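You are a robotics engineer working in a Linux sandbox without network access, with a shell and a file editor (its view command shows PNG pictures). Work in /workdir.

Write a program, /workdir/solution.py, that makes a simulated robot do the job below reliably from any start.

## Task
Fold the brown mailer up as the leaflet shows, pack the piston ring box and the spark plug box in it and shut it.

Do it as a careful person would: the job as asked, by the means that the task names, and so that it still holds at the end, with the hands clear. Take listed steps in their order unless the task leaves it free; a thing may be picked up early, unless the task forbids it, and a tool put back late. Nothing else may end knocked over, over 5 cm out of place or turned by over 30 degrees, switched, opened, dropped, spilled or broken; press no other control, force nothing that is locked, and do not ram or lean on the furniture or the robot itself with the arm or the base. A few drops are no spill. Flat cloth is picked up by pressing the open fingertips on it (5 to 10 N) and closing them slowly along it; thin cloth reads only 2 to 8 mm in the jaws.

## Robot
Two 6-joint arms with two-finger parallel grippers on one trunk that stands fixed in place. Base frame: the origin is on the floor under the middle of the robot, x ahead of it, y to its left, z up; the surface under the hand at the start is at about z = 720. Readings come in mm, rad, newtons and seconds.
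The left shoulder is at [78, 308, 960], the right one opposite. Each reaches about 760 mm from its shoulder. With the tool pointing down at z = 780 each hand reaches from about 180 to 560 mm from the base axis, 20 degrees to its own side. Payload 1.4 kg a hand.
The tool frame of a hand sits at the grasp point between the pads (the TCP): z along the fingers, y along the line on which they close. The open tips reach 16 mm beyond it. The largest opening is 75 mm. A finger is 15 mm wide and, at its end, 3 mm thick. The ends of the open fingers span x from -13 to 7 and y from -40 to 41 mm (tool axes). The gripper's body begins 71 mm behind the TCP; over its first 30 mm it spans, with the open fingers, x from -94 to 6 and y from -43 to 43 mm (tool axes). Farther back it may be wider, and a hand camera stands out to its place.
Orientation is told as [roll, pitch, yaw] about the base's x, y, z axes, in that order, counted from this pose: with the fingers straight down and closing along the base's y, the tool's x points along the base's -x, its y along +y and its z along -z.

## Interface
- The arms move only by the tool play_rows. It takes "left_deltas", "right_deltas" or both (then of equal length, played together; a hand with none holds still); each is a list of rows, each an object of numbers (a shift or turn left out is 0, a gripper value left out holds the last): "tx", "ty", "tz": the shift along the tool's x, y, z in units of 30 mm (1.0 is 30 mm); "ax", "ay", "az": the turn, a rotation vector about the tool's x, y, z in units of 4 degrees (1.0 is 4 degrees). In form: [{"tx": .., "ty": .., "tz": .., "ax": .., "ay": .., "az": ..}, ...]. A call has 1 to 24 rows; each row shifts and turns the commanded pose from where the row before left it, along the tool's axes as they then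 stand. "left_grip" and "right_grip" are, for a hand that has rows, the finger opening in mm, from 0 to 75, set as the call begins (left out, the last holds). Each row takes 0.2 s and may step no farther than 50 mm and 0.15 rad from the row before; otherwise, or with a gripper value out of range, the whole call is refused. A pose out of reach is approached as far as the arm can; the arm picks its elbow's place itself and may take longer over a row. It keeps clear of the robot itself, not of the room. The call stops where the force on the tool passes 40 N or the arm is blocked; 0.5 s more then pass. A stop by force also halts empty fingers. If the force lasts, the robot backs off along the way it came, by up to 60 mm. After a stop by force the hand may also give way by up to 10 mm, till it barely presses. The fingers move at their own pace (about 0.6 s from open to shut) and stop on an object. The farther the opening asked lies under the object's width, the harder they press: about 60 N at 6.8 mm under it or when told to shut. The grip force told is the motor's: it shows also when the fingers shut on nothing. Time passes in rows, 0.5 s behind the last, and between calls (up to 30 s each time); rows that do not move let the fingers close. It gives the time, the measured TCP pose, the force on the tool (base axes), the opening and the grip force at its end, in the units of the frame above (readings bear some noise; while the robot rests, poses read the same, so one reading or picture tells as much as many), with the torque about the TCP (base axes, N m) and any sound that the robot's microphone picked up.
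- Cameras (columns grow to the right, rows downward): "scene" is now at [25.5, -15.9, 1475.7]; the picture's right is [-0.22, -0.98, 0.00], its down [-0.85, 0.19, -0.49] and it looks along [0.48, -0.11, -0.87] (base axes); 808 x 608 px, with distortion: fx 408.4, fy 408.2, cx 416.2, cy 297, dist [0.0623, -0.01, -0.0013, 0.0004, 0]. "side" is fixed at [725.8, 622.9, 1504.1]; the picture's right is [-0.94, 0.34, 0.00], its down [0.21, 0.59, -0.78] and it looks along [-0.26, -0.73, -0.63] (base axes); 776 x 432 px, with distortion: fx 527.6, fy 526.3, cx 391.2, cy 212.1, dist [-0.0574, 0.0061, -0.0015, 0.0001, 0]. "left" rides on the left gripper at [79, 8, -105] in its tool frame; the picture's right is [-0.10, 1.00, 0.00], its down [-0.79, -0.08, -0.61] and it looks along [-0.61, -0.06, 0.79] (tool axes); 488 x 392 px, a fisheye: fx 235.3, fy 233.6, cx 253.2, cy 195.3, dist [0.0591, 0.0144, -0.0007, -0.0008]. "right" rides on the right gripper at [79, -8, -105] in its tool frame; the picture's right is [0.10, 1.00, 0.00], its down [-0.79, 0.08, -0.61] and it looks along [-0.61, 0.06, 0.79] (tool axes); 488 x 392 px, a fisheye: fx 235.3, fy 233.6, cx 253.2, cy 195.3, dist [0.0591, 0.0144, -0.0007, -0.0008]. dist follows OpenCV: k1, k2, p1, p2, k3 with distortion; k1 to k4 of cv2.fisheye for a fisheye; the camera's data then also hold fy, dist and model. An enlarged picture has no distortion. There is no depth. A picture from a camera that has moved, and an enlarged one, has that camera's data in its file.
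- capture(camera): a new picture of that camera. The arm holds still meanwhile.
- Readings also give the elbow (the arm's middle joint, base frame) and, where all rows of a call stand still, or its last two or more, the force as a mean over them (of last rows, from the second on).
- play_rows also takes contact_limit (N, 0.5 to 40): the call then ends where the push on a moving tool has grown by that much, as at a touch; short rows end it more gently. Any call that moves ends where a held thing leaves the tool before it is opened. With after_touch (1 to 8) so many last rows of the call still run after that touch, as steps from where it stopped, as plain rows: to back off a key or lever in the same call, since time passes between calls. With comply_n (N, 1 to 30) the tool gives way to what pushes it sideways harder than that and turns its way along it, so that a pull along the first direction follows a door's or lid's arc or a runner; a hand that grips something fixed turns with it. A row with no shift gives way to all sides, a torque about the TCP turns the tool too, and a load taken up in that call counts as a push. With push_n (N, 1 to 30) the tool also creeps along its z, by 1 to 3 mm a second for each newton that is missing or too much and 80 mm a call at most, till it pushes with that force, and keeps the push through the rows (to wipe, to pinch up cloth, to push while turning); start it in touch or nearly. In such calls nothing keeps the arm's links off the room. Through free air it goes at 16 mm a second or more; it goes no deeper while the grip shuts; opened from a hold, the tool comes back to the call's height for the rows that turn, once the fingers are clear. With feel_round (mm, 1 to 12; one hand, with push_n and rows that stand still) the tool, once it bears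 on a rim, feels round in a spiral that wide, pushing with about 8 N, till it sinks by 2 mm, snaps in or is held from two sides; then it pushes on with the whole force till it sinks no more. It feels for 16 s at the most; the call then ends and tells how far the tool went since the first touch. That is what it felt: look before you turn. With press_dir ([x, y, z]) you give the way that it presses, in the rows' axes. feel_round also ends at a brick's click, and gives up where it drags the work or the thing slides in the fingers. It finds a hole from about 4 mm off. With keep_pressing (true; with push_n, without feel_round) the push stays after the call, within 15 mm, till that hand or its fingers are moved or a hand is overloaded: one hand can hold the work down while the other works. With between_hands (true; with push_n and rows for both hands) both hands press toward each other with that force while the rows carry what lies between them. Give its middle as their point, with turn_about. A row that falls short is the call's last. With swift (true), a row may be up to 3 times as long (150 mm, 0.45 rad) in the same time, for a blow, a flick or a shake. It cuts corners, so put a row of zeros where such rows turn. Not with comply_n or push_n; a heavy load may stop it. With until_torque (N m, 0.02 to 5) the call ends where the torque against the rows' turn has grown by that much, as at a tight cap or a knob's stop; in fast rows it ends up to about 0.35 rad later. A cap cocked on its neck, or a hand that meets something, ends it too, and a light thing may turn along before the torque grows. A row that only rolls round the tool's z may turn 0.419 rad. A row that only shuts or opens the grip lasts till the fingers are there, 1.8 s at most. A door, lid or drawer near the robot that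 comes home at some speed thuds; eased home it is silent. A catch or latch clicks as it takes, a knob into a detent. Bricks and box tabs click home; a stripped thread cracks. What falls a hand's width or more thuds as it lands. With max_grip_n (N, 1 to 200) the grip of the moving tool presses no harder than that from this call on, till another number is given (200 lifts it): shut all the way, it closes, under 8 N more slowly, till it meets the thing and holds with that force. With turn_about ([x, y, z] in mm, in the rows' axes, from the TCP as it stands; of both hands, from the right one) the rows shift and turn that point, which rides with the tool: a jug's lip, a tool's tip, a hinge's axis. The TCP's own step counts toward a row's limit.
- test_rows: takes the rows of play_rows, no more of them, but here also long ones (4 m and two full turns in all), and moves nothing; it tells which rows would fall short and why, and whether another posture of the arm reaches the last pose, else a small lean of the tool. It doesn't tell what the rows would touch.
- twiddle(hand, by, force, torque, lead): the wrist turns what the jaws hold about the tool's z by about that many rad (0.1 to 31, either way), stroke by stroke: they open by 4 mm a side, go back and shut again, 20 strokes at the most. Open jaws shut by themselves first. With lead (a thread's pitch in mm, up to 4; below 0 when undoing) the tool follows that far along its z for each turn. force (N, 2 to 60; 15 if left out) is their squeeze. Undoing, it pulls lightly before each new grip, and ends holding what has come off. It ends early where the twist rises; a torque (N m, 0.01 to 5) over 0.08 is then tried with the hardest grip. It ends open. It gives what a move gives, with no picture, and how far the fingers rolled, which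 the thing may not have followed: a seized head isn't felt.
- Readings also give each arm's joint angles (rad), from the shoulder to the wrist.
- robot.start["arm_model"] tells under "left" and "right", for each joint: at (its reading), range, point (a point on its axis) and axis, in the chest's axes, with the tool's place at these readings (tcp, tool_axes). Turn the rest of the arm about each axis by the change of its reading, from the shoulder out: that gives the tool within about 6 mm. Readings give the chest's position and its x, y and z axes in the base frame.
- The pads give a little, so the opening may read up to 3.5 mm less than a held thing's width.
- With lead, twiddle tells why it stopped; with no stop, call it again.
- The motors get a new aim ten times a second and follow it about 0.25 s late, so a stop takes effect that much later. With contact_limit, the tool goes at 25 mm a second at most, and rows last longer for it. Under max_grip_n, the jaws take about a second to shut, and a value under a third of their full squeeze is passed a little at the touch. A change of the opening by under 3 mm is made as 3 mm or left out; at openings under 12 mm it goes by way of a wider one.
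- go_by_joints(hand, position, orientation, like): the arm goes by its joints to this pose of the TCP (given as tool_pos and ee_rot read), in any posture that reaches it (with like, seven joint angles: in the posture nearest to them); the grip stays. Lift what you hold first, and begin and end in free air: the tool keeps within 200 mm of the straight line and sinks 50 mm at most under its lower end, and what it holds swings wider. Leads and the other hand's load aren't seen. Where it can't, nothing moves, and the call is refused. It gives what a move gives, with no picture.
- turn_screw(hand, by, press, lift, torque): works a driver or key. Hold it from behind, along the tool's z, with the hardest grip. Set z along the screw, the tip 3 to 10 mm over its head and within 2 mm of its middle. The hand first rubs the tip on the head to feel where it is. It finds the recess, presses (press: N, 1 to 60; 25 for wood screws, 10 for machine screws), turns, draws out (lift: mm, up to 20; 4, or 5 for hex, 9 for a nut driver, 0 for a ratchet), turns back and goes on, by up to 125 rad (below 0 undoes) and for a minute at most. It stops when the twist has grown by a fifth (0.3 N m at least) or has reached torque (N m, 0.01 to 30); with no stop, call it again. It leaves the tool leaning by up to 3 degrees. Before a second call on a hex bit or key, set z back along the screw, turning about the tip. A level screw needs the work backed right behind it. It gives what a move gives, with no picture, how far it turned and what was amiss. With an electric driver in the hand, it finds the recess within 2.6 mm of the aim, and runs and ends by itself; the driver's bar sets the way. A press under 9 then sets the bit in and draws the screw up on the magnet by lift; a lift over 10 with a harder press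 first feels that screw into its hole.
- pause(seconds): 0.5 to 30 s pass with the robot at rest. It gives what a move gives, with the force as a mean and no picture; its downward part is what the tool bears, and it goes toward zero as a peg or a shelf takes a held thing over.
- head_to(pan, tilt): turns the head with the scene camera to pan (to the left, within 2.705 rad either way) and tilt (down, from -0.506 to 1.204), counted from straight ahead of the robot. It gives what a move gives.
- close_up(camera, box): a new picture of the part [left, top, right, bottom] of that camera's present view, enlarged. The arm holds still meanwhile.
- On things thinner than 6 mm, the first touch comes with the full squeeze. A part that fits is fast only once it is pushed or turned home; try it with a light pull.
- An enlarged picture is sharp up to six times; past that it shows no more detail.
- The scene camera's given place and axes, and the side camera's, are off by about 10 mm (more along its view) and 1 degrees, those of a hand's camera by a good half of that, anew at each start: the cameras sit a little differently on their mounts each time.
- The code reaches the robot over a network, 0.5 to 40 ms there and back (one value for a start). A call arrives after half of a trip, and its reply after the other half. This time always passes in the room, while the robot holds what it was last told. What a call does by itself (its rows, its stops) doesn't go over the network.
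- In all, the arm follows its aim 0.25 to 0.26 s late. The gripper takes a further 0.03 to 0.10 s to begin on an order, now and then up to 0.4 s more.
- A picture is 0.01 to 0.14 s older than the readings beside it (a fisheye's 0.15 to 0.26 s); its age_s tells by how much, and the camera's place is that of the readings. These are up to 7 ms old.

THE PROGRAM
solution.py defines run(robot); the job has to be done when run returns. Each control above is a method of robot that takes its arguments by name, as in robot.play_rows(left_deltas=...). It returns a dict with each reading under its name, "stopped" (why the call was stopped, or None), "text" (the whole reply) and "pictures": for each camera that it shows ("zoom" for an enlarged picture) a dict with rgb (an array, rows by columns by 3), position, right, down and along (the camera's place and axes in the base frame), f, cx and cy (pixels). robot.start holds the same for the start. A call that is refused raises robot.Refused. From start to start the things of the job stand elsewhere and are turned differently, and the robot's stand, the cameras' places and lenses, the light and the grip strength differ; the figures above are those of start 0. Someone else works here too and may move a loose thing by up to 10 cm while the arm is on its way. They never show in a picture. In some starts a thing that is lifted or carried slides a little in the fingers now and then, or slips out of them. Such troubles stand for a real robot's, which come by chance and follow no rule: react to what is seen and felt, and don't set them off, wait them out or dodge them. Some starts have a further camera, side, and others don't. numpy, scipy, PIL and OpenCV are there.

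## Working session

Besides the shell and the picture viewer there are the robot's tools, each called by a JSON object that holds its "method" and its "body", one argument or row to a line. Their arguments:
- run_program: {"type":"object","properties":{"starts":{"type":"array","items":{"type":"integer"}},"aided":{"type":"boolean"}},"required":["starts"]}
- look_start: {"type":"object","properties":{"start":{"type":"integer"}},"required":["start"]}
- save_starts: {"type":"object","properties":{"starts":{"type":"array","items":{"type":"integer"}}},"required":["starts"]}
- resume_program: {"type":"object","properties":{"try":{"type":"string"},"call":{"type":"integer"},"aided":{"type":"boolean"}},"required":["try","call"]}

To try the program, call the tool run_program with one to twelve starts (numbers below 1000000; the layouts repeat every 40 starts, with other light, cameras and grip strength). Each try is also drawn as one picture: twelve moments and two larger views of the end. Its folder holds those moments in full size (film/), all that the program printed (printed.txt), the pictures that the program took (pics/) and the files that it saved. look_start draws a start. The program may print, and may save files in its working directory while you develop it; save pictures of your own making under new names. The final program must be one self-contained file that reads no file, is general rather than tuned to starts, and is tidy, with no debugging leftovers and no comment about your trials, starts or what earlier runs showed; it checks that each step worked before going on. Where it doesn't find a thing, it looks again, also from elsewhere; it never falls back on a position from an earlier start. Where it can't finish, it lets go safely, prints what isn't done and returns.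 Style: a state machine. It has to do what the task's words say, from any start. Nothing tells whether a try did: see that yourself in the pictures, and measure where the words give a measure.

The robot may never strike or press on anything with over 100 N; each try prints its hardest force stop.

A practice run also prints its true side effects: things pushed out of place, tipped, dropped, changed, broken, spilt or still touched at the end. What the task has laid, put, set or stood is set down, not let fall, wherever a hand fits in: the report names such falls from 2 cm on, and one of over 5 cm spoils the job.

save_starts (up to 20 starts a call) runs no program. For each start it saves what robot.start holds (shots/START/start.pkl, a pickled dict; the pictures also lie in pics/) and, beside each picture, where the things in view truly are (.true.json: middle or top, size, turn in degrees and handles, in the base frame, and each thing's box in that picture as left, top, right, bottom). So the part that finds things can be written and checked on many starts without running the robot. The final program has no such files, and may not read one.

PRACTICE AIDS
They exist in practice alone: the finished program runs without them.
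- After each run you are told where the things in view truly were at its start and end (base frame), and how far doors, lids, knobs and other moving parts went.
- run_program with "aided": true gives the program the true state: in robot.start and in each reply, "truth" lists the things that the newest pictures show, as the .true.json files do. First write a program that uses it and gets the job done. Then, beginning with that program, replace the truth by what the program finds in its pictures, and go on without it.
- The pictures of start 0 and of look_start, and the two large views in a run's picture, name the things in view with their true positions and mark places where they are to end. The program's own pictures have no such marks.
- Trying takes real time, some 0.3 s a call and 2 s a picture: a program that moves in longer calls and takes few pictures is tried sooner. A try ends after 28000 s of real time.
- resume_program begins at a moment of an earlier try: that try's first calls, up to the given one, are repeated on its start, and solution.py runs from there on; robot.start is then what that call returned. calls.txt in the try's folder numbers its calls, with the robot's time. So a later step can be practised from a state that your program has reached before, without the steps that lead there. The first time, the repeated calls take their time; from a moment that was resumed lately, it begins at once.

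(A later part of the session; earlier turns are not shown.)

```bash
cd /workdir; cat src/p5_job.py
```

```text
# ------------------------------------------------------------------ the job

STAGES = ("back_wall", "front_wall", "left_ears", "right_ears", "right_side", "left_side", "pack",
          "tuck_flap", "first_wing", "second_wing", "shut")
PATIENCE = 4            # setbacks that a stage may have
WORK_YAW = -90
HOVER = 42
TO_FRONT, TO_BACK = 270, 90
DRAG_POINTS = [(0, 0), (0, 158), (0, 232)] + [(side * x, y) for side in (LEFT, RIGHT) for x, y in
                                              ((180, 0), (115, 0), (102, -77), (102, 77), (97, 163))]
SETTING_TIME = 12
PACKING_TILT = 38
FOLD_DEPTH, FOLD_SLANT = 36, 15
FLAP_END, FORK_GAP, ROLL_GAP = 207.8, 40, 52


@dataclass
class Stroke:
    """How the left hand pushes a panel round; the right hand does it mirrored.

    A row gives the hinge's angle, the moment it takes (N mm), the point of the blank that is touched,
    and the hand's lean there. `give` is how far the hinge itself yields along Y, in mm for each newton;
    `gain` is by which share the push grows for each mm that the hand lags.
    """
    rows: tuple
    face: int = 1
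    give: float = 0.0
    gain: float = 0.0

    def spot(self, side, hinge, angles, effort=0.0, off=0.0):
        keys, *columns = np.transpose(self.rows)
        moment, x, y, toward, tilt, camera = (np.interp(angles[hinge], keys, column) for column in columns)
        point = vec(-side * x, y, 0)
        lever = np.linalg.norm(np.cross(point - PANELS[hinge].pivot, PANELS[hinge].axis))
        axes = lean(toward, tilt, camera) if side == LEFT else lean(180 - toward, tilt, 180 - camera)
        spot = against(angles, point[:2], axes, effort * moment / lever, off, self.face)
        return replace(spot, point=spot.point + self.give * spot.force * Y)


BACK_WALL = Stroke(((20, 120, -52, 222, 35, 55, 305), (60, 120, -52, 222, 25, 62, 295), (100, 150, -52, 222, 17, 64, 287),
                    (122, 150, -52, 170, 10, 52, 280), (131, 150, -45, 100, 0, 32, 272), (140, 330, -45, 98, 0, 22, 270)))
LID_BACK = Stroke(((62, 0, -20, 232, 65, 50, 245),), face=-1)
FRONT_WALL = Stroke(((40, 160, 20, -78, 52, 31, 199), (85, 160, 20, -94, 34, 43, 217), (120, 160, 20, -94, 31, 39, 234),
                     (152, 160, 20, -94, 48, 33, 238)))
FRONT_EAR = Stroke(((0, 36, -118, -78, 0, 32, 290), (75, 36, -118, -78, 25, 27, 270), (152, 36, -118, -78, 20, 20, 270)))
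BACK_EAR = Stroke(((0, 36, -118, 78, 22, 50, 255), (75, 36, -118, 78, 38, 42, 280), (152, 36, -118, 78, 82, 35, 260)))
TUCK_FLAP = Stroke(((0, 400, -15, 254, 4, 60, 267), (25, 270, -15, 254, 5, 52, 268), (45, 170, -15, 253, 5, 45, 269),
                    (90, 120, -15, 249, 22, 32, 249), (122, 110, -15, 248, 40, 30, 244)), give=1.5, gain=0.04)
LID_WING = Stroke(((0, 60, -116, 163, 0, 51, 221), (50, 60, -116, 163, 21, 49, 227), (100, 60, -116, 163, 44, 55, 171),
                   (153, 60, -116, 163, 84, 62, 143)))
LAST_WING = Stroke(((0, 60, -116, 163, 10, 55, 215), (50, 60, -116, 163, 25, 49, 212), (100, 60, -116, 163, 40, 52, 167),
                    (153, 60, -116, 163, 58, 63, 137)), give=3)


def across_side(side, inward, backward):
    """Fingers that close across a side wall, their tips tilted toward the middle and toward the lid."""
    return about(X, backward) @ lean(outward(-side), inward, TO_FRONT)


def side_angles(side, outer, top, inner):
    return {sided(side, "outer wall"): outer, sided(side, "wall top"): top, sided(side, "inner wall"): inner}


def outward(side):
    """The bearing of one side in the mailer's frame."""
    return 0 if side == RIGHT else 180


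def shovel_spot(side, angle):
    """The shut fingers under a side flap, whose end lies on them."""
    tilt, backward, force = (np.interp(angle, (20, 45, 70, 92), values) for values in
                             ((43, 40, 30, 14), (21, 20, 20, 24), (0.3, 1, 1.2, 1.2)))
    axes = across_side(side, tilt, backward)
    place, panel = on_panel(sided(side, "inner wall"), side_angles(side, angle, 0, 0), side * FLAP_END, -24)
    return Spot(place, axes, force * panel[:, 2], pad(axes, 14, -side * X) - 22 * Z)


def roll_spot(side, top):
    """The inner finger of the open hand behind the inner wall, to push it over the ears."""
    axes = across_side(side, np.interp(top, (0, 45, 90), (14, 8, 0)), 24)
    spot = against(side_angles(side, 91, top, 0), (side * 189, -18), axes, np.interp(top, (0, 25), (1.2, 2.8)))
    return replace(spot, tip=pad(axes, ROLL_GAP, -side * X))


def hold_spot(side, x=48, z=31, slant=25):
    """The hand astride the front wall, which it keeps a little short of upright to let the inner wall pass."""
    return Spot(vec(side * x, -51.8, z), about(X, 2.5) @ lean(outward(-side), slant, outward(side)))


def astride_spot(side, x, z, down=0.0):
    return Spot(vec(side * x, np.interp(z, (10, 34), (-13, -18)), z), across_side(side, 0, 24), -down * Z)


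def lid_hold_spot(side, x=66, z=86, slant=64):
    """The hand astride a flat wing, its tips on the lid and the rest of it clear of the tuck flap."""
    return Spot(vec(side * x, 51.5, z), lean(outward(-side), slant, outward(side)))


def fold_spot(side, lid, tuck, gap, down=0.0, closing=0.0):
    """The open hand over the fold between lid and tuck flap, its front finger on the flap."""
    place, _ = on_panel("tuck flap", {"back wall": 90, "lid": lid, "tuck flap": tuck}, 0, 207 + FOLD_DEPTH, -CARD / 2)
    axes = about(X, max(0, lid + tuck / 2 - 90)) @ lean(outward(-side), FOLD_SLANT, outward(side))
    return Spot(place + 1.5 * Z, axes, down * axes[:, 2] - closing * about(X, lid)[:, 1], pad(axes, gap, -Y))


def lid_spot(side, lid, tilt, gap, closing):
    """The same hand with its back finger on the lid."""
    place, panel = on_panel("lid", {"back wall": 90, "lid": lid}, 0, 207 - FOLD_DEPTH, -CARD / 2)
    axes = about(X, tilt) @ lean(outward(-side), FOLD_SLANT, outward(side))
    return Spot(place + 1.5 * Z, axes, closing * panel[:, 2], pad(axes, gap, Y))


def pad(axes, gap, toward):
    """The end of the pad of that finger which lies toward a direction."""
    return TIP + Y * np.sign(axes[:, 1] @ toward) * gap / 2


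def between(first, last, share):
    return Mailer(first.centre + (last.centre - first.centre) * share,
                  first.yaw + wrapped(last.yaw - first.yaw) * share)


class Job(Watcher):
    """The state machine: each state is a method that gives the name of the next."""

    def __init__(self, robot):
        super().__init__(robot)
        self.parcels = [Parcel("piston ring box", vec(66, 55, 16), True, -19),
                        Parcel("spark plug box", vec(85, 24, 20), False, 34)]
        self.state, self.stage = "find", STAGES[0]
        self.target = self.pinning = None

    def run(self):
        setbacks = Counter()
        while self.state != "done":
            try:
                self.state = self.step()
            except (Setback, self.robot.Refused) as reason:
                print(f"Setback in {self.state}: {reason}")
                setbacks[self.stage] += 1
                if setbacks[self.stage] > PATIENCE:
                    return self.give_up()
                self.state = "recover"
        print("The mailer is folded, packed and shut.")

    def step(self):
        if self.state in STAGES:
            self.stage = self.state
            if not self.in_place():
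                raise Setback("the mailer has wandered off")
        return getattr(self, self.state)()

    def let_go(self):
        """Sets down what is carried and draws both hands out of the work, the one that holds the mailer last."""
        for arm in sorted(self.arms.values(), key=lambda arm: arm is self.arms.get(self.pinning)):
            arm.start_over()
            if arm.goal.point[2] < BENCH + 180:
                self.set_grip(arm, min(75, arm.gap + 20))
                way = Z if arm.goal.axes[2, 2] < -0.75 else -arm.goal.axes[:, 2]
                spots = [arm.goal.shifted(by * way) for by in (20, 40, 60, 75)]
                self.move(arm, [arm.goal, *takewhile(lambda spot: arm.margin(spot) > 0, spots)])
        self.pinning = None
        for parcel in self.parcels:
            parcel.held = False
        for arm in self.arms.values():
            self.rest(arm)
            self.go_by_joints(arm, rest_spot(arm.name))

    def recover(self):
        self.let_go()
        if self.target is None:
            return "find"
        self.look()
        self.look_at_parcels()
        return "park"

    def give_up(self):
        print("Not done:", ", ".join(STAGES[STAGES.index(self.stage):]).replace("_", " "))
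        try:
            self.let_go()
        except (Setback, self.robot.Refused) as reason:
            print(f"The hands are not clear: {reason}")

    # -------------------------------------------------------------- making room

    def find(self):
        self.survey()
        places = [Mailer(vec(x, y, BENCH), WORK_YAW) for x in range(400, 470, 5) for y in range(-130, 45, 5)]
        places = [place for place in places if self.depth(place.to_base(FLOOR_CORNERS)).min() > 5]
        if not places:
            raise Setback("there is no room on the bench")
        self.target = min(places, key=lambda place: np.hypot(3 * (place.centre[0] - 400), place.centre[1] - 10)
                          + 3 * max(0, self.depth(place.centre) - 168))
        return "park"

    def grasp_spot(self, parcel, camera, tilt):
        """The hand across a box, its tips tilted away from the camera's side."""
        point = vec(*parcel.centre[:2], BENCH + 4 + 6 * np.sin(np.radians(tilt))) - heading(camera) * tilt / 6
        return Spot(point, lean(camera + 180, tilt, camera))

    def room_over(self, arm, spot):
        return min(self.room_at(arm, where, 75) for where in (spot, spot.shifted(HOVER * Z)))

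    def grasps(self, parcel, tilts, quarters=(0, 2)):
        """The ways to take a box, as (arm, camera bearing, tilt), the best first; odd quarters take it by its ends."""
        found = []
        for arm, quarter, tilt in product(self.arms.values(), quarters, tilts):
            spot = self.grasp_spot(parcel, parcel.yaw + 90 * quarter, tilt)
            room = self.room_over(arm, spot)
            if room > 0 and parcel.size[1 - quarter % 2] < 70:
                balls = arm_balls(arm.name, arm.joints_for(spot), 75)
                gaps = [other.gap_to(balls) for other in self.parcels if other.name != parcel.name]
                gaps += [gap + 2 * CARD for gap in self.mailer.gaps_to(balls).values()]
                if min(gaps) > 0:
                    found.append((room - abs(tilt - 20) / 200 - quarter % 2 * 0.3, arm, parcel.yaw + 90 * quarter, tilt))
        return [way[1:] for way in sorted(found, key=lambda way: -way[0])]

    def lies_free(self, parcel, spare):
        """Whether a box is well on the bench and clear of the other one and of the mailer."""
        ball = parcel.ball()
        return (30 + spare < self.depth(parcel.centre) < 360 - spare
                and all(other.gap_to(ball) > 2 * spare for other in self.parcels if other.name != parcel.name)
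                and min(self.mailer.gaps_to(ball).values()) > spare)

    def out_of_the_way(self, parcel, spare):
        """Whether a box leaves room for the mailer on its way to its place, and for the hands there."""
        (x, y, _), ball = self.target.from_base(parcel.centre), parcel.ball()
        return (max(y - 170, abs(x) - 295) > ball[0, 3] + spare
                and all(min(between(self.mailer, self.target, share).gaps_to(ball).values()) > 4 + spare
                        for share in np.linspace(0, 1, 5)))

    def take_parcel(self, parcel, arm, camera, tilt):
        self.travel(arm, self.grasp_spot(parcel, camera, tilt).shifted(HOVER * Z), grip=75)
        yaw = parcel.yaw
        self.sight_parcel(arm, parcel)
        spot = self.grasp_spot(parcel, camera + wrapped(parcel.yaw - yaw, 90), tilt)
        for height in (20, 0):
            self.move(arm, [spot.shifted(height * Z)])
            self.settle(arm, 2)
        self.set_grip(arm, 0, squeeze=14)
        self.tell(arm, "gripped")
        if abs(arm.gap - abs(spot.axes[:, 1] @ about(Z, parcel.yaw)) @ parcel.size) > 8:
            raise Setback(f"the {parcel.name} is not in the fingers")
        parcel.held = True

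    def carry(self, parcel, grasp, place):
        arm = grasp[0]
        self.take_parcel(parcel, *grasp)
        self.move(arm, [arm.goal.shifted(HOVER * Z)], pace=20)
        self.travel(arm, place.shifted(HOVER * Z))
        self.move(arm, [place.shifted(6 * Z)])
        self.move(arm, [replace(place, force=-2 * Z)], pace=4)
        self.set_grip(arm, 75)
        parcel.held, parcel.centre = False, vec(*place.tcp[:2], parcel.centre[2])
        self.move(arm, [place.shifted(HOVER * Z)])
        self.rest(arm)

    def pull_nearer(self, parcel):
        """Slides a box that no hand can take toward the nearer shoulder, with a fingertip on its top."""
        def touch(tilt, camera):
            length = heading(parcel.yaw) * np.sign(heading(parcel.yaw) @ heading(home))
            point = parcel.centre + length * (parcel.size[0] - parcel.size[1]) / 3 + parcel.size[2] / 2 * Z
            return standing(point - 3 * heading(home), lean(home + 180, tilt, home + camera))

        arm = min(self.arms.values(), key=lambda arm: np.linalg.norm(parcel.centre - arm_base(arm.name)))
        home = bearing(arm_base(arm.name) - parcel.centre)
        pulls = [length * heading(home + swing) for length in (75, 50) for swing in (0, 30, -30, 55, -55)]
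        pull = next((pull for pull in pulls if self.lies_free(replace(parcel, centre=parcel.centre + pull), 0)), pulls[0])
        attitude = max([(42, 0), *product((52, 62), (85, -85))], key=lambda attitude: self.room_at(
            arm, touch(*attitude).shifted(25 * Z), 0) - attitude[0] / 400)
        self.travel(arm, touch(*attitude).shifted(25 * Z), grip=0)
        self.sight_parcel(arm, parcel)
        spot = touch(*attitude)
        self.touch_down(arm, spot, 6)
        self.slide({arm: [spot.shifted(share * pull) for share in np.linspace(0, 1, 10)]})
        parcel.centre = parcel.centre + pull
        self.rest(arm)

    def put_aside(self, parcel):
        """Takes a box out of the way to where it can be taken for packing, else to where the left hand gets at it."""
        places = [replace(parcel, centre=vec(x, y, parcel.centre[2])) for x in range(400, 720, 15) for y in range(-150, 420, 15)]
        places.sort(key=lambda place: np.linalg.norm(place.centre - arm_base("left")))
        grasps = self.grasps(parcel, (10, 20, 30, 38, 45, 51), range(4))
        final = [place for place in places if 45 < self.depth(place.centre) < 345 and self.out_of_the_way(place, 14)]
        for choice, takers in ((final, SIDES), (places, ["left"])):
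            choice = list(islice((place for place in choice if self.lies_free(place, 16)), 60))
            for (arm, camera, tilt), place, swing in product(grasps, choice, (0, 35, -35, 70, -70)):
                toward = bearing(arm_base(arm.name) - place.centre) + swing
< truncated lines 289-465 >
...seconds=SETTING_TIME)
        last = spot(goal, off=10)
        self.work(arm, [spot(angle, 0.4 * effort * (angle == aim)) for angle in steps(aim, goal, 8)]
                  + [last, last.shifted(-35 * last.axes[:, 2])], pace=16)
        self.expect({hinge: (2 * goal + now) / 3}, 8 + abs(goal - now) / 4)
        self.look()

    def crease(self, side, hinge, stroke, enough):
        """Folds a panel far over, so that it stays about square."""
        for effort in (1, 1.3):
            if self.mailer.angles[hinge] < enough:
                self.push(side, hinge, stroke, stroke.rows[-1][0], 88, effort)
        if self.mailer.angles[hinge] < enough - 12:
            raise Setback(f"the {hinge} springs back")

    # -------------------------------------------------------------- folding

    def ear_hold(self, wall, side, wall_angle, ear_angle, swivel):
        """The hand astride an ear, its fingers turned by `swivel` toward the wall's foot."""
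        end = 1 if wall == "back wall" else -1
        ear = sided(side, wall.replace("wall", "ear"))
        place, axes = on_panel(ear, {wall: wall_angle, ear: ear_angle}, side * (EAR_HINGE + 26), end * 79)
        swivelled = axes @ about(Z, end * side * swivel)
        return Spot(place, np.c_[-swivelled[:, 1], side * swivelled[:, 2], -side * swivelled[:, 0]])

    def raise_wall(self, wall, side):
        """An ear, lifted a little, is the handle by which a flat wall is bent up."""
        def hold(angle):
            return self.ear_hold(wall, side, angle, 33, np.interp(angle, [10, 45, 88], [0, 21, 38]))

        arm, end = self.arms[side], 1 if wall == "back wall" else -1
        ear = sided(side, wall.replace("wall", "ear"))
        self.pin(-side, standing(vec(0, 5 * end, CARD), lean(90 - 60 * side, 28, outward(-side))), 0, 20)
        for push in (3.6, 4.4, 3.0):
            if self.mailer.angles[ear] < 10:
                self.lift_ear(side, ear, end * 75, push)
        if self.mailer.angles[ear] < 10:
            raise Setback(f"the {ear} does not come up")
        gap, axes = 30, self.ear_hold(wall, side, 0, 30, 0).axes
        under = [Spot(vec(side * x, end * 79, z), axes, tip=pad(axes, gap, -Z)) for x, z in ((150, 22), (136, 4.5), (112, 4.5))]
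        self.travel(arm, self.mailer.placed(under[0]), grip=gap)
        self.sight(arm)
        self.work(arm, under[1:2])
        self.settle(arm)
        self.work(arm, under[2:] + [hold(0)], pace=6)
        self.set_grip(arm, 2)
        self.work(arm, [hold(angle) for angle in steps(0, 90, 6)], pace=8)
        self.call("pause", seconds=5)
        self.work(arm, [hold(angle) for angle in steps(90, 46, 8)], pace=8)
        self.set_grip(arm, 20)
        self.work(arm, [hold(46).shifted(-45 * hold(46).axes[:, 2])])
        self.expect({wall: 36, ear: 20})
        self.look()
        if self.mailer.angles[wall] < 25:
            raise Setback(f"the {wall} has not come up")

    def pin_flap(self, side):
        if self.pinning != side or self.arms[side].gap < 60:
            x = next((x for x in (190, 170, 135) if self.depth(self.mailer.to_base(side * x * X)) > 12), 115)
            self.pin(side, standing(vec(side * x, 0, CARD), lean(outward(-side), 28, outward(side))), 66, 18)

    def back_wall(self):
        if self.mailer.angles["back wall"] < 30:
            self.raise_wall("back wall", LEFT if self.mailer.centre[1] > -70 else RIGHT)
        self.pin_flap(RIGHT)
        self.expect({sided(side, "back ear"): -5 for side in (LEFT, RIGHT)})
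        self.crease(LEFT, "back wall", BACK_WALL, 85.5)
        self.push(LEFT, "back wall", LID_BACK, 62, 70, 0)
        return "front_wall"

    def front_wall(self):
        if self.mailer.angles["front wall"] < 30:
            self.raise_wall("front wall", LEFT)
        self.pin_flap(RIGHT)
        self.crease(LEFT, "front wall", FRONT_WALL, 77)
        return "left_ears"

    def ears(self, side):
        self.pin_flap(-side)
        self.crease(side, sided(side, "front ear"), FRONT_EAR, 78)
        self.crease(side, sided(side, "back ear"), BACK_EAR, 78)

    def left_ears(self):
        self.ears(LEFT)
        return "right_ears"

    def right_ears(self):
        self.ears(RIGHT)
        return "right_side"

    def square_up(self, side):
        """Short of upright, the back wall's ears stand too high for the side walls to close over them."""
        for aim in (90, 92, 94):
            if self.mailer.angles["back wall"] < 87:
                self.push(side, "back wall", BACK_WALL, aim, 88, 0)

    def hold(self, side, spot):
        """One hand takes the mailer by its front wall and presses it on the bench."""
        arm = self.arms[side]
        self.unpin()
        self.make_way(self.other(arm))
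        self.travel(arm, self.mailer.placed(spot.shifted(55 * Z - 4 * Y)), grip=36)
        self.sight(arm)
        self.work(arm, [spot])
        self.settle(arm)
        self.set_grip(arm, 0, squeeze=40)
        self.move(arm, [replace(arm.spot(), force=-12 * Z)])
        self.tell(arm, "hold")
        self.pinning = side
        self.expect({"front wall": 88}, 4)
        self.look()

    def tip_up(self, level, angles):
        """The holding hand turns the mailer about the edge of its own side."""
        edge, axis = self.mailer.to_base(self.pinning * HALF_WIDTH * X), self.mailer.axes @ Y * self.pinning
        self.move(self.arms[self.pinning], [Spot(edge + about(axis, angle) @ (level.point - edge), about(axis, angle) @ level.axes)
                                            for angle in angles])

    def raise_side(self, side):
        arm, holder = self.arms[side], self.arms[-side]
        under = shovel_spot(side, 20).shifted(0 * Z)
        self.travel(arm, self.mailer.placed(under.shifted(34 * side * X + 20 * Z)), grip=0)
        self.sight(arm)
        self.work(arm, [under.shifted(34 * side * X)])
        level = holder.goal
        self.tip_up(level, (0, 3, 6, 9, 12))
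        self.work(arm, [under])
        self.tip_up(level, (8, 4, 0))
        self.move(holder, [level])
        self.expect(side_angles(side, 13, 7, 6), 5)
        self.look()
        self.work(arm, [shovel_spot(side, angle) for angle in steps(20, 92, 6)], pace=12)
        self.tell(arm, "raised")
        self.call("pause", seconds=SETTING_TIME)

    def roll_side(self, side):
        """The open hand rolls the inner wall over the ears and goes down astride of it."""
        arm = self.arms[side]
        self.work(arm, [roll_spot(side, angle) for angle in steps(0, 90, 8)], grip=ROLL_GAP)
        self.settle(arm, 2)
        self.work(arm, [astride_spot(side, 65, 52, 3), astride_spot(side, 63, 34, 3)], pace=6)
        self.tell(arm, "astride")
        self.set_grip(arm, 42)
        self.work(arm, [astride_spot(side, 70, 32)])
        self.set_grip(arm, 31)
        self.work(arm, [astride_spot(side, 73, 30), astride_spot(side, 76, 12)], pace=6)
        self.settle(arm, 2)
        self.peek("low")

    def seat_tab(self, side):
        """A squeeze slides the tab over the floor to its slot; a light grip then draws it down till it clicks."""
        arm, clicks = self.arms[side], self.clicks
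        for grip, down in ((3, 10), (7, 16), (12, 20), (3, 14), (18, 22)):
            self.set_grip(arm, 0, squeeze=58)
            self.work(arm, [astride_spot(side, 81, 13)], pace=5)
            self.set_grip(arm, 0, squeeze=grip)
            self.work(arm, [astride_spot(side, 81, 11, down)], pace=4)
            self.tell(arm, "pressed")
            self.work(arm, [astride_spot(side, 81, 10)])
            if self.clicks > clicks:
                break
            self.set_grip(arm, 24)
            self.work(arm, [astride_spot(side, 77, 13)])
            self.settle(arm, 2)
        else:
            raise Setback("the tab does not click")
        self.set_grip(arm, 28)
        self.work(arm, [astride_spot(side, 82, 34), astride_spot(side, 82, 80)])
        self.expect(side_angles(side, 90, 81, 98), 1)

    def fold_side(self, side):
        self.hold(-side, hold_spot(-side))
        self.square_up(side)
        self.raise_side(side)
        self.roll_side(side)
        self.seat_tab(side)
        self.unpin()
        for arm in self.arms.values():
            self.make_way(arm)
        self.look()

    def right_side(self):
        self.fold_side(RIGHT)
        return "left_side"

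    def left_side(self):
        self.fold_side(LEFT)
        return "pack"

    # -------------------------------------------------------------- packing

    def put_in(self, parcel, arm):
        """Carries a held box in over a side wall, sees how it sits in the fingers, and sets it down."""
        side, half = SIDES[arm.name], parcel.size[2] / 2
        spot = self.grasp_spot(replace(parcel, centre=vec(parcel.berth, 2, 0)), TO_FRONT, PACKING_TILT).shifted((CARD - BENCH) * Z)
        above = spot.shifted(vec(0, -10, 76))
        self.move(arm, [arm.goal.shifted(90 * Z)], pace=20)
        self.travel(arm, self.mailer.placed(above.shifted(vec(-side * 215 - parcel.berth, 0, 15))))
        self.work(arm, [above], pace=25)
        self.settle(arm, 2.5)
        parcel.centre, parcel.yaw = self.mailer.to_base(vec(parcel.berth, -8, 76 + CARD + half)) - arm.miss(), self.mailer.yaw + 90
        before, view = arm.spot().point, self.sight(arm, parcel.balls())
        parcel.centre = parcel.centre + arm.spot().point - before
        view.balls = self.hiding(arm)
        found, score = fit_parcel(view, view.camera(self.belief.state), parcel, 16)
        slid = (found.centre - parcel.centre) @ self.mailer.axes[:, 1] * (score > GOOD_PARCEL)
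        self.note("in hand", round(score, 2), (found.centre - parcel.centre) @ self.mailer.axes, found.yaw - parcel.yaw)
        spot = spot.shifted(-slid * Y)
        self.work(arm, [spot.shifted(66 * Z)])
        self.settle(arm, 1.5)
        self.work(arm, [spot.shifted(6 * Z)], pace=8)
        self.tell(arm, "inside")
        self.work(arm, [spot.shifted(vec(0, 2, 4))])
        self.settle(arm, 1.5)
        self.work(arm, [replace(spot.shifted(2 * Y), force=-2 * Z)], pace=3)
        self.tell(arm, "down")
        self.set_grip(arm, parcel.size[1] + 11)
        parcel.held, parcel.packed = False, True
        parcel.centre = self.mailer.to_base(vec(parcel.berth, 4, CARD + half))
        self.work(arm, [spot.shifted(vec(0, -1, 30)), above])
        view = self.sight(arm, parcel.balls())
        view.balls = self.hiding(arm)
        found, score = fit_parcel(view, view.camera(self.belief.state), parcel, 16)
        self.note("packed", round(score, 2), self.mailer.from_base(found.centre), wrapped(found.yaw - self.mailer.yaw - 90, 180))
        self.peek("packed")

    def pack(self):
        for parcel in self.parcels:
            if not parcel.packed:
                for arm in self.arms.values():
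                    self.rest(arm)
                self.look()
                self.look_at_parcels()
                grasps = self.grasps(parcel, [PACKING_TILT])
                if not grasps:
                    raise Setback(f"the {parcel.name} cannot be taken where it lies")
                self.take_parcel(parcel, *grasps[0])
                self.put_in(parcel, grasps[0][0])
        for arm in self.arms.values():
            self.make_way(arm)
        self.look()
        return "tuck_flap"

    # -------------------------------------------------------------- shutting

    def hold_lid(self, side):
        arm, spot = self.arms[side], lid_hold_spot(side)
        self.make_way(self.other(arm))
        self.travel(arm, self.mailer.placed(lid_hold_spot(side, 138, 135, 50)), grip=40)
        self.sight(arm)
        self.work(arm, [spot])
        self.settle(arm, 2)
        self.set_grip(arm, 0, squeeze=40)
        self.move(arm, [replace(arm.spot(), force=-14 * Z)])
        self.tell(arm, "hold")
        self.pinning = side

    def tuck_flap(self):
        self.hold_lid(RIGHT)
        self.crease(LEFT, "tuck flap", TUCK_FLAP, 66)
        return "first_wing"

    def first_wing(self):
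        if not self.pinning:
            self.hold_lid(RIGHT)
        self.crease(LEFT, "left lid wing", LID_WING, 86)
        return "second_wing"

    def second_wing(self):
        self.hold(LEFT, hold_spot(LEFT, 38, 44, 50))
        self.crease(RIGHT, "right lid wing", LAST_WING, 78)
        self.unpin()
        for arm in self.arms.values():
            self.make_way(arm)
        self.look()
        return "shut"

    def tuck_in(self, side):
        """The open hand takes the fold between lid and tuck flap, and swings it on till the flap is behind the front wall."""
        arm, lid, tuck = self.arms[side], self.mailer.angles["lid"], self.mailer.angles["tuck flap"]
        first = fold_spot(side, lid, tuck, 54)
        self.travel(arm, self.mailer.placed(first.shifted(25 * Z)), grip=54)
        self.sight(arm)
        self.work(arm, [first.shifted(6 * Z)])
        self.settle(arm, 1.5)
        self.work(arm, [fold_spot(side, lid, angle, 54, 3 * min(1, (angle - tuck) / 15)) for angle in steps(tuck, 105, 6)], pace=6)
        for least, tuck, gap, closing in ((10, 117, 43, 0.7), (25, 127, 33, 2)):
            self.work(arm, [fold_spot(side, max(lid, least), tuck, gap, 2.5, closing)], pace=6, grip=gap, squeeze=12)
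        self.peek("vee")
        effort = self.drive(arm, lambda angle, effort: fold_spot(side, angle, 127, 33, 1.5, 2.5 * effort),
                            steps(max(lid, 25), 72, 5), 1, 0.07)
        self.peek("72")
        for tilt, gap in ((29, 40), (15, 49), (0, 60)):
            effort = self.drive(arm, lambda angle, effort: lid_spot(side, angle, tilt, gap, 3.5 * effort), [70], effort, 0.07, grip=gap)
        self.work(arm, [lid_spot(side, angle, 0, 60, 4 * effort) for angle in steps(70, 90, 5)], pace=5)

    def shut(self):
        lid, tuck = self.mailer.angles["lid"], self.mailer.angles["tuck flap"]
        spots = [lambda side: fold_spot(side, lid, tuck, 54).shifted(25 * Z), lambda side: fold_spot(side, 72, 127, 33)]
        side = max(self.arms, key=lambda side: min(self.arms[side].margin(self.mailer.placed(spot(side))) for spot in spots))
        arm = self.arms[side]
        if lid < 74:
            self.tuck_in(side)
        else:
            self.travel(arm, self.mailer.placed(lid_spot(side, lid, 0, 60, 0).shifted(25 * Z)), grip=60)
            self.sight(arm)
            self.work(arm, [lid_spot(side, angle, 0, 60, 4) for angle in steps(lid, 90, 5)], pace=5)
        self.work(arm, [lid_spot(side, 90, 0, 60, 14)])
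        self.call("pause", seconds=SETTING_TIME)
        self.work(arm, [lid_spot(side, 90, 0, 60, 0), lid_spot(side, 90, 0, 60, 0).shifted(50 * Z)], pace=8)
        self.expect({"lid": 85, "tuck flap": 90})
        for arm in self.arms.values():
            self.rest(arm)
        self.look()
        if self.mailer.angles["lid"] < 86:
            raise Setback("the lid does not stay shut")
        return "done"


def run(robot):
    Job(robot).run()
```

```bash
cd /workdir; sed -n 286,468p src/p5_job.py
```

```text
            choice = list(islice((place for place in choice if self.lies_free(place, 16)), 60))
            for (arm, camera, tilt), place, swing in product(grasps, choice, (0, 35, -35, 70, -70)):
                toward = bearing(arm_base(arm.name) - place.centre) + swing
                spot, there = self.grasp_spot(place, toward, tilt), replace(place, yaw=parcel.yaw + toward - camera)
                if self.room_over(arm, spot) > 0 and all(
                        any(taker.name in takers for taker, *_ in self.grasps(replace(there, yaw=there.yaw + off), [PACKING_TILT]))
                        for off in (-12, 12)):
                    return self.carry(parcel, (arm, camera, tilt), spot)
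        self.pull_nearer(parcel)

    def park(self):
        for _ in range(8):
            in_the_way = [parcel for parcel in self.parcels if not parcel.packed
                          and not (self.out_of_the_way(parcel, 0) and self.grasps(parcel, [PACKING_TILT]))]
            if not in_the_way:
                return "drag"
            self.put_aside(min(in_the_way, key=lambda parcel: np.linalg.norm(parcel.centre - arm_base("left"))))
            self.look_at_parcels()
        raise Setback("the boxes are still in the way")

    def drag_spots(self, arm, point, swing, poses):
        """One fingertip on a point of the blank, for each of the blank's poses; the hand leans, to be soft."""
        spots = []
        for pose in poses:
            place = pose.to_base(vec(*point, CARD))
            away = bearing(place - arm_base(arm.name))
            spots.append(standing(place, lean(away + swing, 42, away + 180)))
        return spots

    def drag_holds(self, poses):
        """For both arms the spots from which they can slide the blank through the poses."""
        frames = list(panel_frames(self.mailer.angles).values())
        points = [point for point in DRAG_POINTS if frames[panel_at(vec(*point))][0][2, 2] > 0.99
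                  and min(self.depth(pose.to_base(vec(*point, 0))) for pose in poses) > 12]
        choices = []
        for arm in self.arms.values():
            holds = []
            for point, swing in product(points, (-90, -45, 0, 45, 90)):
                spots = self.drag_spots(arm, point, swing, poses)
                balls = [arm_balls(arm.name, arm.joints_for(spot), 0) for spot in spots]
                room = min(self.room_at(arm, spot, 0) for spot in spots)
                holds.append((min(room, (min(self.mailer.gaps_to(balls[0]).values()) + 5) / 10), point, swing, balls))
            choices.append(sorted(holds, key=lambda hold: -hold[0])[:20])

        def merit(pair):
            left, right = pair
            apart = min(gap_between(*balls) for balls in zip(left[3], right[3]))
            spread = np.linalg.norm(np.subtract(left[1], right[1]))
            return min(left[0], right[0], (apart - 40) / 100, (spread - 150) / 500) + spread / 5000

        if not points:
            raise Setback("the mailer cannot be slid")
        return [hold[1:3] for hold in max(product(*choices), key=merit)]

    def slide(self, paths):
        """Fingertips that press on a thing carry it along their paths, and rise from it."""
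        commands = {}
        for arm, spots in paths.items():
            pulls = [unit(new.point - old.point) * min(3.3, 1.1 * row + 1) for row, (old, new) in enumerate(zip(spots, spots[1:]))]
            commands[arm] = [arm.step_to(replace(spot, force=pull - 6 * Z)) for spot, pull in zip(spots, pulls + pulls[-1:])]
        self.play_together(commands)
        ends = {arm: arm.spot(arm.goal.tip).point * (1, 1, 0) + spots[-1].point * Z for arm, spots in paths.items()}
        self.play_together({arm: arm.follow([replace(arm.goal, point=end + up * Z, force=-down * Z)
                                             for up, down in ((0, 4), (8, 0), (30, 0))], 15) for arm, end in ends.items()})

    def slide_flat(self, poses):
        holds = zip(self.arms.values(), self.drag_holds(poses[::5]))
        paths = {arm: self.drag_spots(arm, *hold, poses) for arm, hold in holds}
        for arm, spots in paths.items():
            self.travel(arm, spots[0].shifted(HOVER * Z), grip=0)
            self.sight(arm)
        for arm, spots in paths.items():
            self.touch_down(arm, spots[0], 6)
        self.slide(paths)

    def slide_by_wall(self, poses):
        side = max(self.arms, key=lambda side: min(
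            self.room_at(self.arms[side], pose.placed(hold_spot(side)), 36) for pose in poses[::5]))
        self.hold(side, hold_spot(side))
        self.move(self.arms[side], [pose.placed(hold_spot(side)) for pose in poses])
        self.unpin()

    def in_place(self, within=32, turned=8):
        return (np.linalg.norm(self.target.centre - self.mailer.centre) < within
                and abs(wrapped(self.target.yaw - self.mailer.yaw)) < turned)

    def drag(self):
        for tries in range(5):
            flat = self.mailer.angles["front wall"] < 70
            if self.in_place(12 + 4 * tries, 3 + tries) or not flat and self.in_place():
                return self.stage
            poses = [between(self.mailer, self.target, share) for share in np.linspace(0, 1, 21)]
            (self.slide_flat if flat else self.slide_by_wall)(poses)
            self.belief.expect(PLACE, (*self.target.centre[:2], self.target.yaw), (6, 6, 3))
            self.adopt()
            for arm in self.arms.values():
                self.rest(arm)
            self.search_mailer()
            self.look()
        raise Setback("the mailer does not get to its place")

    # -------------------------------------------------------------- strokes

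    def pin(self, side, spot, gap, force=16):
        """Holds the mailer down with one hand."""
        arm = self.arms[side]
        self.unpin()
        self.make_way(self.other(arm))
        self.travel(arm, self.mailer.placed(spot.shifted(-25 * spot.axes[:, 2])), grip=gap)
        self.sight(arm)
        self.touch_down(arm, self.mailer.placed(spot), force)
        self.tell(arm, "pin")
        self.pinning = side

    def make_way(self, arm):
        side = SIDES[arm.name]
        spot = self.mailer.placed(Spot(vec(-side * 215, -20, 150), lean(0, 0, 270 - side * 20)))
        self.travel(arm, spot if self.room_at(arm, spot, arm.gap) > 0 else rest_spot(arm.name))

    def unpin(self):
        if self.pinning:
            arm, self.pinning = self.arms[self.pinning], None
            if arm.goal.point[2] < BENCH + 15:
                self.move(arm, [arm.goal.shifted(0 * Z), arm.goal.shifted(15 * Z)])
            else:
                self.move(arm, [arm.goal.shifted(0 * Z)])
                self.set_grip(arm, 24)
                self.move(arm, [arm.goal.shifted(48 * Z if arm.goal.point[2] < BENCH + HEIGHT else -80 * arm.goal.axes[:, 2])])

    def catch_edge(self, arm, spot, out, push):
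        """Lands the outer finger beside an edge of the flat card and presses its pad on that edge."""
        landing = spot.shifted(4.5 * out)
        self.travel(arm, self.mailer.placed(landing.shifted(30 * Z)), grip=FORK_GAP)
        self.sight(arm)
        self.work(arm, [landing.shifted(7 * Z)])
        self.settle(arm)
        self.work(arm, [replace(landing, force=-4 * Z)], pace=2.5)
        self.work(arm, [replace(spot, force=-down * Z - push * out) for down in (4, 3, 2, 1)], pace=2)

    def lift_ear(self, side, ear, y, push):
        """Friction carries the ear's edge up with the pad that presses on it."""
        axes, point, out, path = lean(outward(-side), 10, TO_FRONT), (side * (EAR_HINGE + EAR_LENGTH), y), side * X, []
        tip = pad(axes, FORK_GAP, out)
        self.catch_edge(self.arms[side], Spot(vec(*point, 0), axes, tip=tip), out, push)
        for angle in steps(0, 42, 6):
            place, panel = on_panel(ear, {**self.mailer.angles, ear: angle}, *point)
            path.append(Spot(place - Z, axes, panel @ (0.8 * min(1, angle / 15) * Z - push * out), tip))
        self.work(self.arms[side], path, pace=5)
        self.work(self.arms[side], [path[-1].shifted(0 * Z), path[-1].shifted(18 * out)])
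        self.expect({ear: 17})
        self.look()

    def drive(self, arm, path, angles, effort, gain, **options):
        """Follows path(angle, effort) and pushes the harder the more the hand lags; gives the effort that it took."""
        for piece in np.array_split(angles, max(1, len(angles) // 2 * (gain > 0))):
            for _ in range(4):
                self.work(arm, [path(angle, effort) for angle in piece], pace=14, **options)
                lag, piece, options = gain * arm.miss() @ unit(arm.goal.force), piece[-1:], {}
                effort = np.clip(effort + lag, effort / 1.5, 2.2)
                if lag < 0.22:
                    break
        return effort

    def push(self, side, hinge, stroke, aim, goal, effort):
        """Pushes a panel on to `aim`, from where its hinge springs back to about `goal`."""
        def spot(angle, effort=0.0, off=0.0):
            return stroke.spot(side, hinge, {**self.mailer.angles, hinge: angle}, effort, off)

        arm, now = self.arms[side], self.mailer.angles[hinge]
        first = spot(now, off=10)
        self.travel(arm, self.mailer.placed(first.shifted(-35 * first.axes[:, 2])), grip=0)
        self.sight(arm)
        self.work(arm, [first])
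        self.settle(arm, 2.5)
        effort = self.drive(arm, lambda angle, effort: spot(angle, effort * min(1, (angle - now) / 40)),
                            steps(now, aim, 6), effort, stroke.gain)
        self.tell(arm, "pushed")
        self.peek("pushed")
        if aim > goal + 20:
            self.call("pause", seconds=SETTING_TIME)
        last = spot(goal, off=10)
        self.work(arm, [spot(angle, 0.4 * effort * (angle == aim)) for angle in steps(aim, goal, 8)]
                  + [last, last.shifted(-35 * last.axes[:, 2])], pace=16)
```

```bash
cd /workdir; cat src/p4_motion.py
```

```text
# ------------------------------------------------------------------ moving

BACK_OF_BENCH = (410, 65), (560, 500)      # distance from the front edge and height of the ramp and the leaflet


def rest_spot(name):
    return Spot(vec(290, 420 * SIDES[name], 905), POINTING_DOWN)


def joint_path(corners):
    """Rows of joint angles through the corners, eased at both ends."""
    corners = np.array(corners)
    lengths = abs(np.diff(corners, axis=0) / vec(0.08, 0.08, 0.08, 0.11, 0.11, 0.12)).max(1)
    marks = np.r_[0, np.cumsum(lengths)]
    strides = np.r_[0.5, np.ones(max(0, int(np.ceil(marks[-1] - 1.6)))), 0.6, 0.35, 0.15]
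    stations = np.cumsum(strides) / strides.sum() * marks[-1]
    return list(np.transpose([np.interp(stations, marks, joint) for joint in corners.T]))


class Body:
    """Both arms, moved one at a time and kept clear of each other and of the work."""

    def __init__(self, robot):
        self.robot = robot
        self.arms = {side: Arm(name, robot.start) for side, name in ((LEFT, "left"), (RIGHT, "right"))}
        self.mailer = self.edge = None
        self.parcels = []
        self.clicks = 0

    def call(self, control, **arguments):
        reply = getattr(self.robot, control)(**arguments)
        self.clicks += "click" in reply["text"]
        if "left_tool_pos" in reply:
            for arm in self.arms.values():
                arm.read(reply)
        return reply

    def other(self, arm):
        return self.arms[RIGHT if arm is self.arms[LEFT] else LEFT]

    def play_together(self, commands, **options):
        rows = {arm.name + "_deltas": arm.rows(poses) for arm, poses in commands.items()}
        length = max(map(len, rows.values()))
        rows = {key: some + [{"tx": 0.0}] * (length - len(some)) for key, some in rows.items()}
        for first in range(0, length, 24):
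            reply = self.call("play_rows", **{key: some[first:first + 24] for key, some in rows.items()}, **options)
            options = {}
            if reply["stopped"] or "out of reach" in reply["text"]:
                for arm in commands:
                    arm.start_over()
                raise Setback(reply["stopped"] or "a row fell short")
        return reply

    def play(self, arm, commands, grip=None, squeeze=200):
        options = {} if grip is None else {arm.name + "_grip": float(grip), "max_grip_n": float(squeeze)}
        return self.play_together({arm: commands}, **options)

    def move(self, arm, spots, pace=12, **options):
        return self.play(arm, arm.follow(spots, pace), **options)

    def work(self, arm, spots, pace=12, **options):
        """Moves through spots that are given in the mailer's frame."""
        return self.move(arm, [self.mailer.placed(spot) for spot in spots], pace, **options)

    def set_grip(self, arm, opening, squeeze=200):
        return self.play(arm, [arm.sent] * (6 if squeeze < 200 else 2), grip=opening, squeeze=squeeze)

    def touch_down(self, arm, spot, force):
        """Sets the fingertips gently on a spot (base frame) and presses down."""
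        self.move(arm, [spot.shifted(7 * Z)])
        self.settle(arm, 2.5)
        self.play(arm, arm.follow([replace(spot, force=-3 * Z)], 2.5) + arm.follow([replace(spot, force=-force * Z)], 12))

    def settle(self, arm, within=1.2):
        for _ in range(3):
            if np.linalg.norm(arm.miss()) < within:
                break
            before = arm.motors
            self.play(arm, arm.nudge())
            arm.slack = np.clip(arm.slack + arm.motors - before, -BACKLASH, BACKLASH)

    def go_by_joints(self, arm, spot):
        """The one move to an absolute pose; after it the commanded pose is known."""
        (tcp, axes), = arm.follow([spot], np.inf)[-1:]
        turned = Rotation.from_matrix(axes @ POINTING_DOWN).as_euler("xyz")
        self.call("go_by_joints", hand=arm.name, position=tcp.tolist(), orientation=turned.tolist(),
                  like=np.insert(arm.wanted, 2, 0).tolist())
        arm.sent = tcp, axes

    def depth(self, points):
        """How far behind the bench's front edge points are."""
        normal, offset = self.edge
        return points @ normal - offset

    def gap_to_back(self, balls):
        """How far the balls are from what stands along the back of the bench."""
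        if self.edge is None:
            return np.inf
        depth, height = self.depth(balls[:, :3]), balls[:, 2] - BENCH
        return min((np.hypot(np.maximum(back - depth, 0), np.maximum(height - top, 0)) - balls[:, 3]).min()
                   for back, top in BACK_OF_BENCH)

    def room_at(self, arm, spot, gap):
        """How comfortable a spot is for an arm: below 0 it is out of reach or too near the trunk."""
        margin = arm.margin(spot)
        if margin < 0.06:
            return margin - 0.06
        balls = arm_balls(arm.name, arm.joints_for(spot), gap)
        return min(margin - 0.06, (gap_to_trunk(balls) - 20) / 100, (self.gap_to_back(balls) - 10) / 100, 0.25)

    def clearance(self, arm, q, gap):
        balls, other = arm_balls(arm.name, q, gap), self.other(arm)
        gaps = [(balls[:, 2] - balls[:, 3]).min() - BENCH, self.gap_to_back(balls), gap_to_trunk(balls) - 5,
                gap_between(balls, arm_balls(other.name, other.wanted, other.gap)) - 10]
        gaps += [parcel.gap_to(balls) for parcel in self.parcels if not parcel.held]
        if self.mailer:
            gaps += self.mailer.gaps_to(balls).values()
        return min(gaps)

    def route(self, arm, end, gap):
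        """The first of a few ways through the air that keeps clear of everything, else the clearest."""
        def raised(q, by):
            tcp, axes = links(arm.name, q)[:2]
            higher, margin = solve(arm.name, tcp + by * Z, axes)
            return higher if margin > 0.05 or by == 0 else None

        start = arm.wanted
        rest = arm.joints_for(rest_spot(arm.name))
        heights = sorted(product((0, 40, 90, 150), repeat=2), key=sum)
        ways = [[start, raised(start, up), *by, raised(end, down), end] for by in ([], [rest]) for up, down in heights]
        ends = [(links(arm.name, q)[0], self.clearance(arm, q, gap)) for q in (start, end)]
        best, best_slack = None, -np.inf
        for corners in ways:
            if any(corner is None for corner in corners):
                continue
            path, slack = joint_path(corners), np.inf
            for q in path[:-1]:
                tcp = links(arm.name, q)[0]
                needed = min(22, *(room + 0.1 * np.linalg.norm(tcp - place) - 3 for place, room in ends))
                slack = min(slack, self.clearance(arm, q, gap) - needed)
                if slack < min(best_slack, 0):
                    break
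            if slack > best_slack:
                best, best_slack = path, slack
            if slack >= 0:
                break
        return best

    def travel(self, arm, spot, grip=None):
        if arm.margin(spot) < -0.05:
            raise Setback(f"the {arm.name} hand cannot reach {spot.point.round()}")
        path = self.route(arm, arm.joints_for(spot), max(arm.gap, grip or 0))
        self.play(arm, arm.swing(path[:-1]) + [arm.step_to(spot)], grip=grip)

    def rest(self, arm):
        self.travel(arm, rest_spot(arm.name))



# ------------------------------------------------------------------ looking

HEAD_PAN, HEAD_TILT = -0.05, 1.05
SHOULDER_PLATE = np.array([(105, y, 850, 68) for y in range(-400, 401, 30)], float)
OWN_HAND_BALLS = 31
GOOD_SHARE, GOOD_PARCEL = 0.62, 0.7


class Watcher(Body):
    """The body with its three cameras, and what they tell of the work and of the arms' own errors."""

    def __init__(self, robot):
        super().__init__(robot)
        pictures = robot.start["pictures"]
        self.belief = Belief()
        self.casts = {name: colour_cast(pictures[name]) for name in ("scene", *SIDES)}
        self.mounts = {arm.name: fit_mount(Camera.of(pictures[arm.name]).seen_from(*arm.reading)) for arm in self.arms.values()}
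        self.head = None

    def adopt(self):
        self.mailer = mailer_of(self.belief.state)
        for arm in self.arms.values():
            arm.offset = arm_error(self.belief.state, arm.name)

    def expect(self, angles, spread=12):
        for hinge, angle in angles.items():
            self.belief.expect(hinge_index(hinge), angle, spread)
        self.adopt()

    def hiding(self, looking=None):
        """Balls for what the robot hides from a camera."""
        balls = [] if looking else [SHOULDER_PLATE]
        for arm in self.arms.values():
            filled = arm_balls(arm.name, arm.joints(), arm.gap)
            balls.append(filled[:OWN_HAND_BALLS] + (0, 0, 0, 3) if arm is looking else filled + (0, 0, 0, 8))
        return np.vstack(balls)

    def head_view(self, point, radius):
        """An enlarged picture of what lies within a radius of a point."""
        size = vec(*self.head.picture["rgb"].shape[1::-1])
        half = np.minimum(self.head.picture["f"] * radius / np.linalg.norm(point - self.head.position) * size / size[1], size / 2)
        middle = np.clip(self.head.project(point), half, size - half)
        box = np.r_[middle - half, middle + half].round().astype(int).tolist()
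        picture = self.call("close_up", camera="scene", box=box)["pictures"]["zoom"]
        return View(Camera.of(picture), self.casts["scene"], self.hiding())

    def hand_view(self, arm):
        time.sleep(0.4)
        picture = self.call("capture", camera=arm.name)["pictures"][arm.name]
        if self.mounts[arm.name][1] < 0.7 and arm.gap > 74:
            anew = fit_mount(Camera.of(picture).seen_from(*arm.reading))
            self.mounts[arm.name] = max(self.mounts[arm.name], anew, key=lambda mount: mount[1])
        self.belief.expect(SLACK[arm.name], 0, SLACK_SPREAD)
        self.belief.loosen(ZEROS[arm.name], 0.03)
        self.adopt()
        return View(replace(self.mounts[arm.name][0], picture=picture), self.casts[arm.name], self.hiding(arm), arm)

    def explain(self, view, needed=GOOD_SHARE):
        state, information, share = self.belief.fit(view)
        if share >= needed:
            self.belief.accept(state, information)
            self.adopt()
        return share >= needed

    def search_mailer(self):
        """Finds the mailer wherever it is on the bench."""
        view = self.head_view(vec(440, -60, BENCH), 420)
        for place in self.belief.search(view):
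            self.belief.expect(PLACE, place, (10, 10, 4))
            if self.explain(view, 0.5):
                return view
        raise Setback("the mailer is not to be seen")

    def look(self):
        """Sees from the head how the mailer lies after it was touched."""
        view = self.head_view(self.mailer.to_base(vec(0, 50, 50)), 205)
        for place, hinges in (((2.5, 2.5, 1.2), 3.2), ((12, 12, 6), 10)):
            self.belief.loosen(PLACE, place)
            self.belief.loosen(HINGES, hinges)
            if self.explain(view):
                return
        self.search_mailer()

    def sight(self, arm, load=np.zeros((0, 4))):
        """Sees from a hand where its fingers truly are; a mailer that is not where it was is a setback."""
        self.belief.loosen(PLACE, (0.5, 0.5, 0.15))
        self.belief.loosen(HINGES, 0.7)
        view = self.hand_view(arm)
        view.balls = np.vstack([view.balls, load])
        if not self.explain(view, 0.5):
            before = self.mailer
            self.look()
            if np.linalg.norm(self.mailer.to_base(FLOOR_CORNERS) - before.to_base(FLOOR_CORNERS), axis=1).max() > 10:
                raise Setback("the mailer has moved")
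            self.explain(view, 0.35)
        return view

    def sight_parcel(self, arm, parcel):
        """Sees from a hand just where a box lies; one that is not about where it was is a setback."""
        view = self.hand_view(arm)
        self.explain(view, 0.5)
        found, score = fit_parcel(view, view.camera(self.belief.state), parcel, 20)
        self.note("parcel from hand", round(score, 2), found.centre - parcel.centre, wrapped(found.yaw - parcel.yaw, 180))
        if score < GOOD_PARCEL or abs(wrapped(found.yaw - parcel.yaw, 180)) > 20:
            raise Setback(f"the {parcel.name} is not where it was")
        parcel.centre, parcel.yaw = found.centre, found.yaw

    def look_at_parcel(self, parcel):
        """Finds a box from the head: where it was, else anywhere on the bench; says whether it is there."""
        for anywhere in (False, True):
            if anywhere:
                view = self.head_view(vec(520, 40, BENCH), 380)
                found, score = search_parcel(view, view.camera(self.belief.state), parcel)
                if score < 0.3:
                    return False
                parcel.centre = found.centre
            if parcel.centre is not None:
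                view = self.head_view(parcel.centre, 130)
                found, score = fit_parcel(view, view.camera(self.belief.state), parcel, 24)
                if score > GOOD_PARCEL:
                    parcel.centre, parcel.yaw = found.centre, found.yaw
                    return True
        return False

    def look_at_parcels(self):
        for parcel in self.parcels:
            if not parcel.packed and not self.look_at_parcel(parcel):
                raise Setback(f"the {parcel.name} is not to be seen")

    def calibrate(self, arm):
        """A look at the flat blank from two sides tells the arm's errors."""
        side = SIDES[arm.name]
        x, y, _ = self.mailer.to_base(40 * Y)
        for swing, tilt in ((0, 5), (50 * side, 30)):
            for nearer in range(0, 300, 15):
                point = vec(np.clip(x - nearer / 2, 360, 430), side * np.clip(side * y + 70 + nearer, -40, 250), BENCH + 110)
                away = bearing(point - arm_base(arm.name))
                spot = Spot(point, lean(away - swing, tilt, away + 180 + swing))
                if arm.margin(spot) > 0.15:
                    break
            self.travel(arm, spot, grip=75)
            self.sight(arm)
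        self.rest(arm)

    def survey(self):
        """Takes the hands out of the view, then finds the mailer, the boxes and the bench's edge."""
        for arm in self.arms.values():
            self.go_by_joints(arm, rest_spot(arm.name))
        self.call("head_to", pan=HEAD_PAN, tilt=HEAD_TILT)
        self.head = Camera.of(self.call("capture", camera="scene")["pictures"]["scene"])
        self.belief.state[PLACE] = 400, -100, -90
        view = self.search_mailer()
        self.look()
        for arm in self.arms.values():
            self.calibrate(arm)
        self.look_at_parcels()
        on_bench = np.array([thing.centre for thing in (self.mailer, *self.parcels)])
        self.edge = find_bench_edge(view, view.camera(self.belief.state), on_bench)[1:]
```

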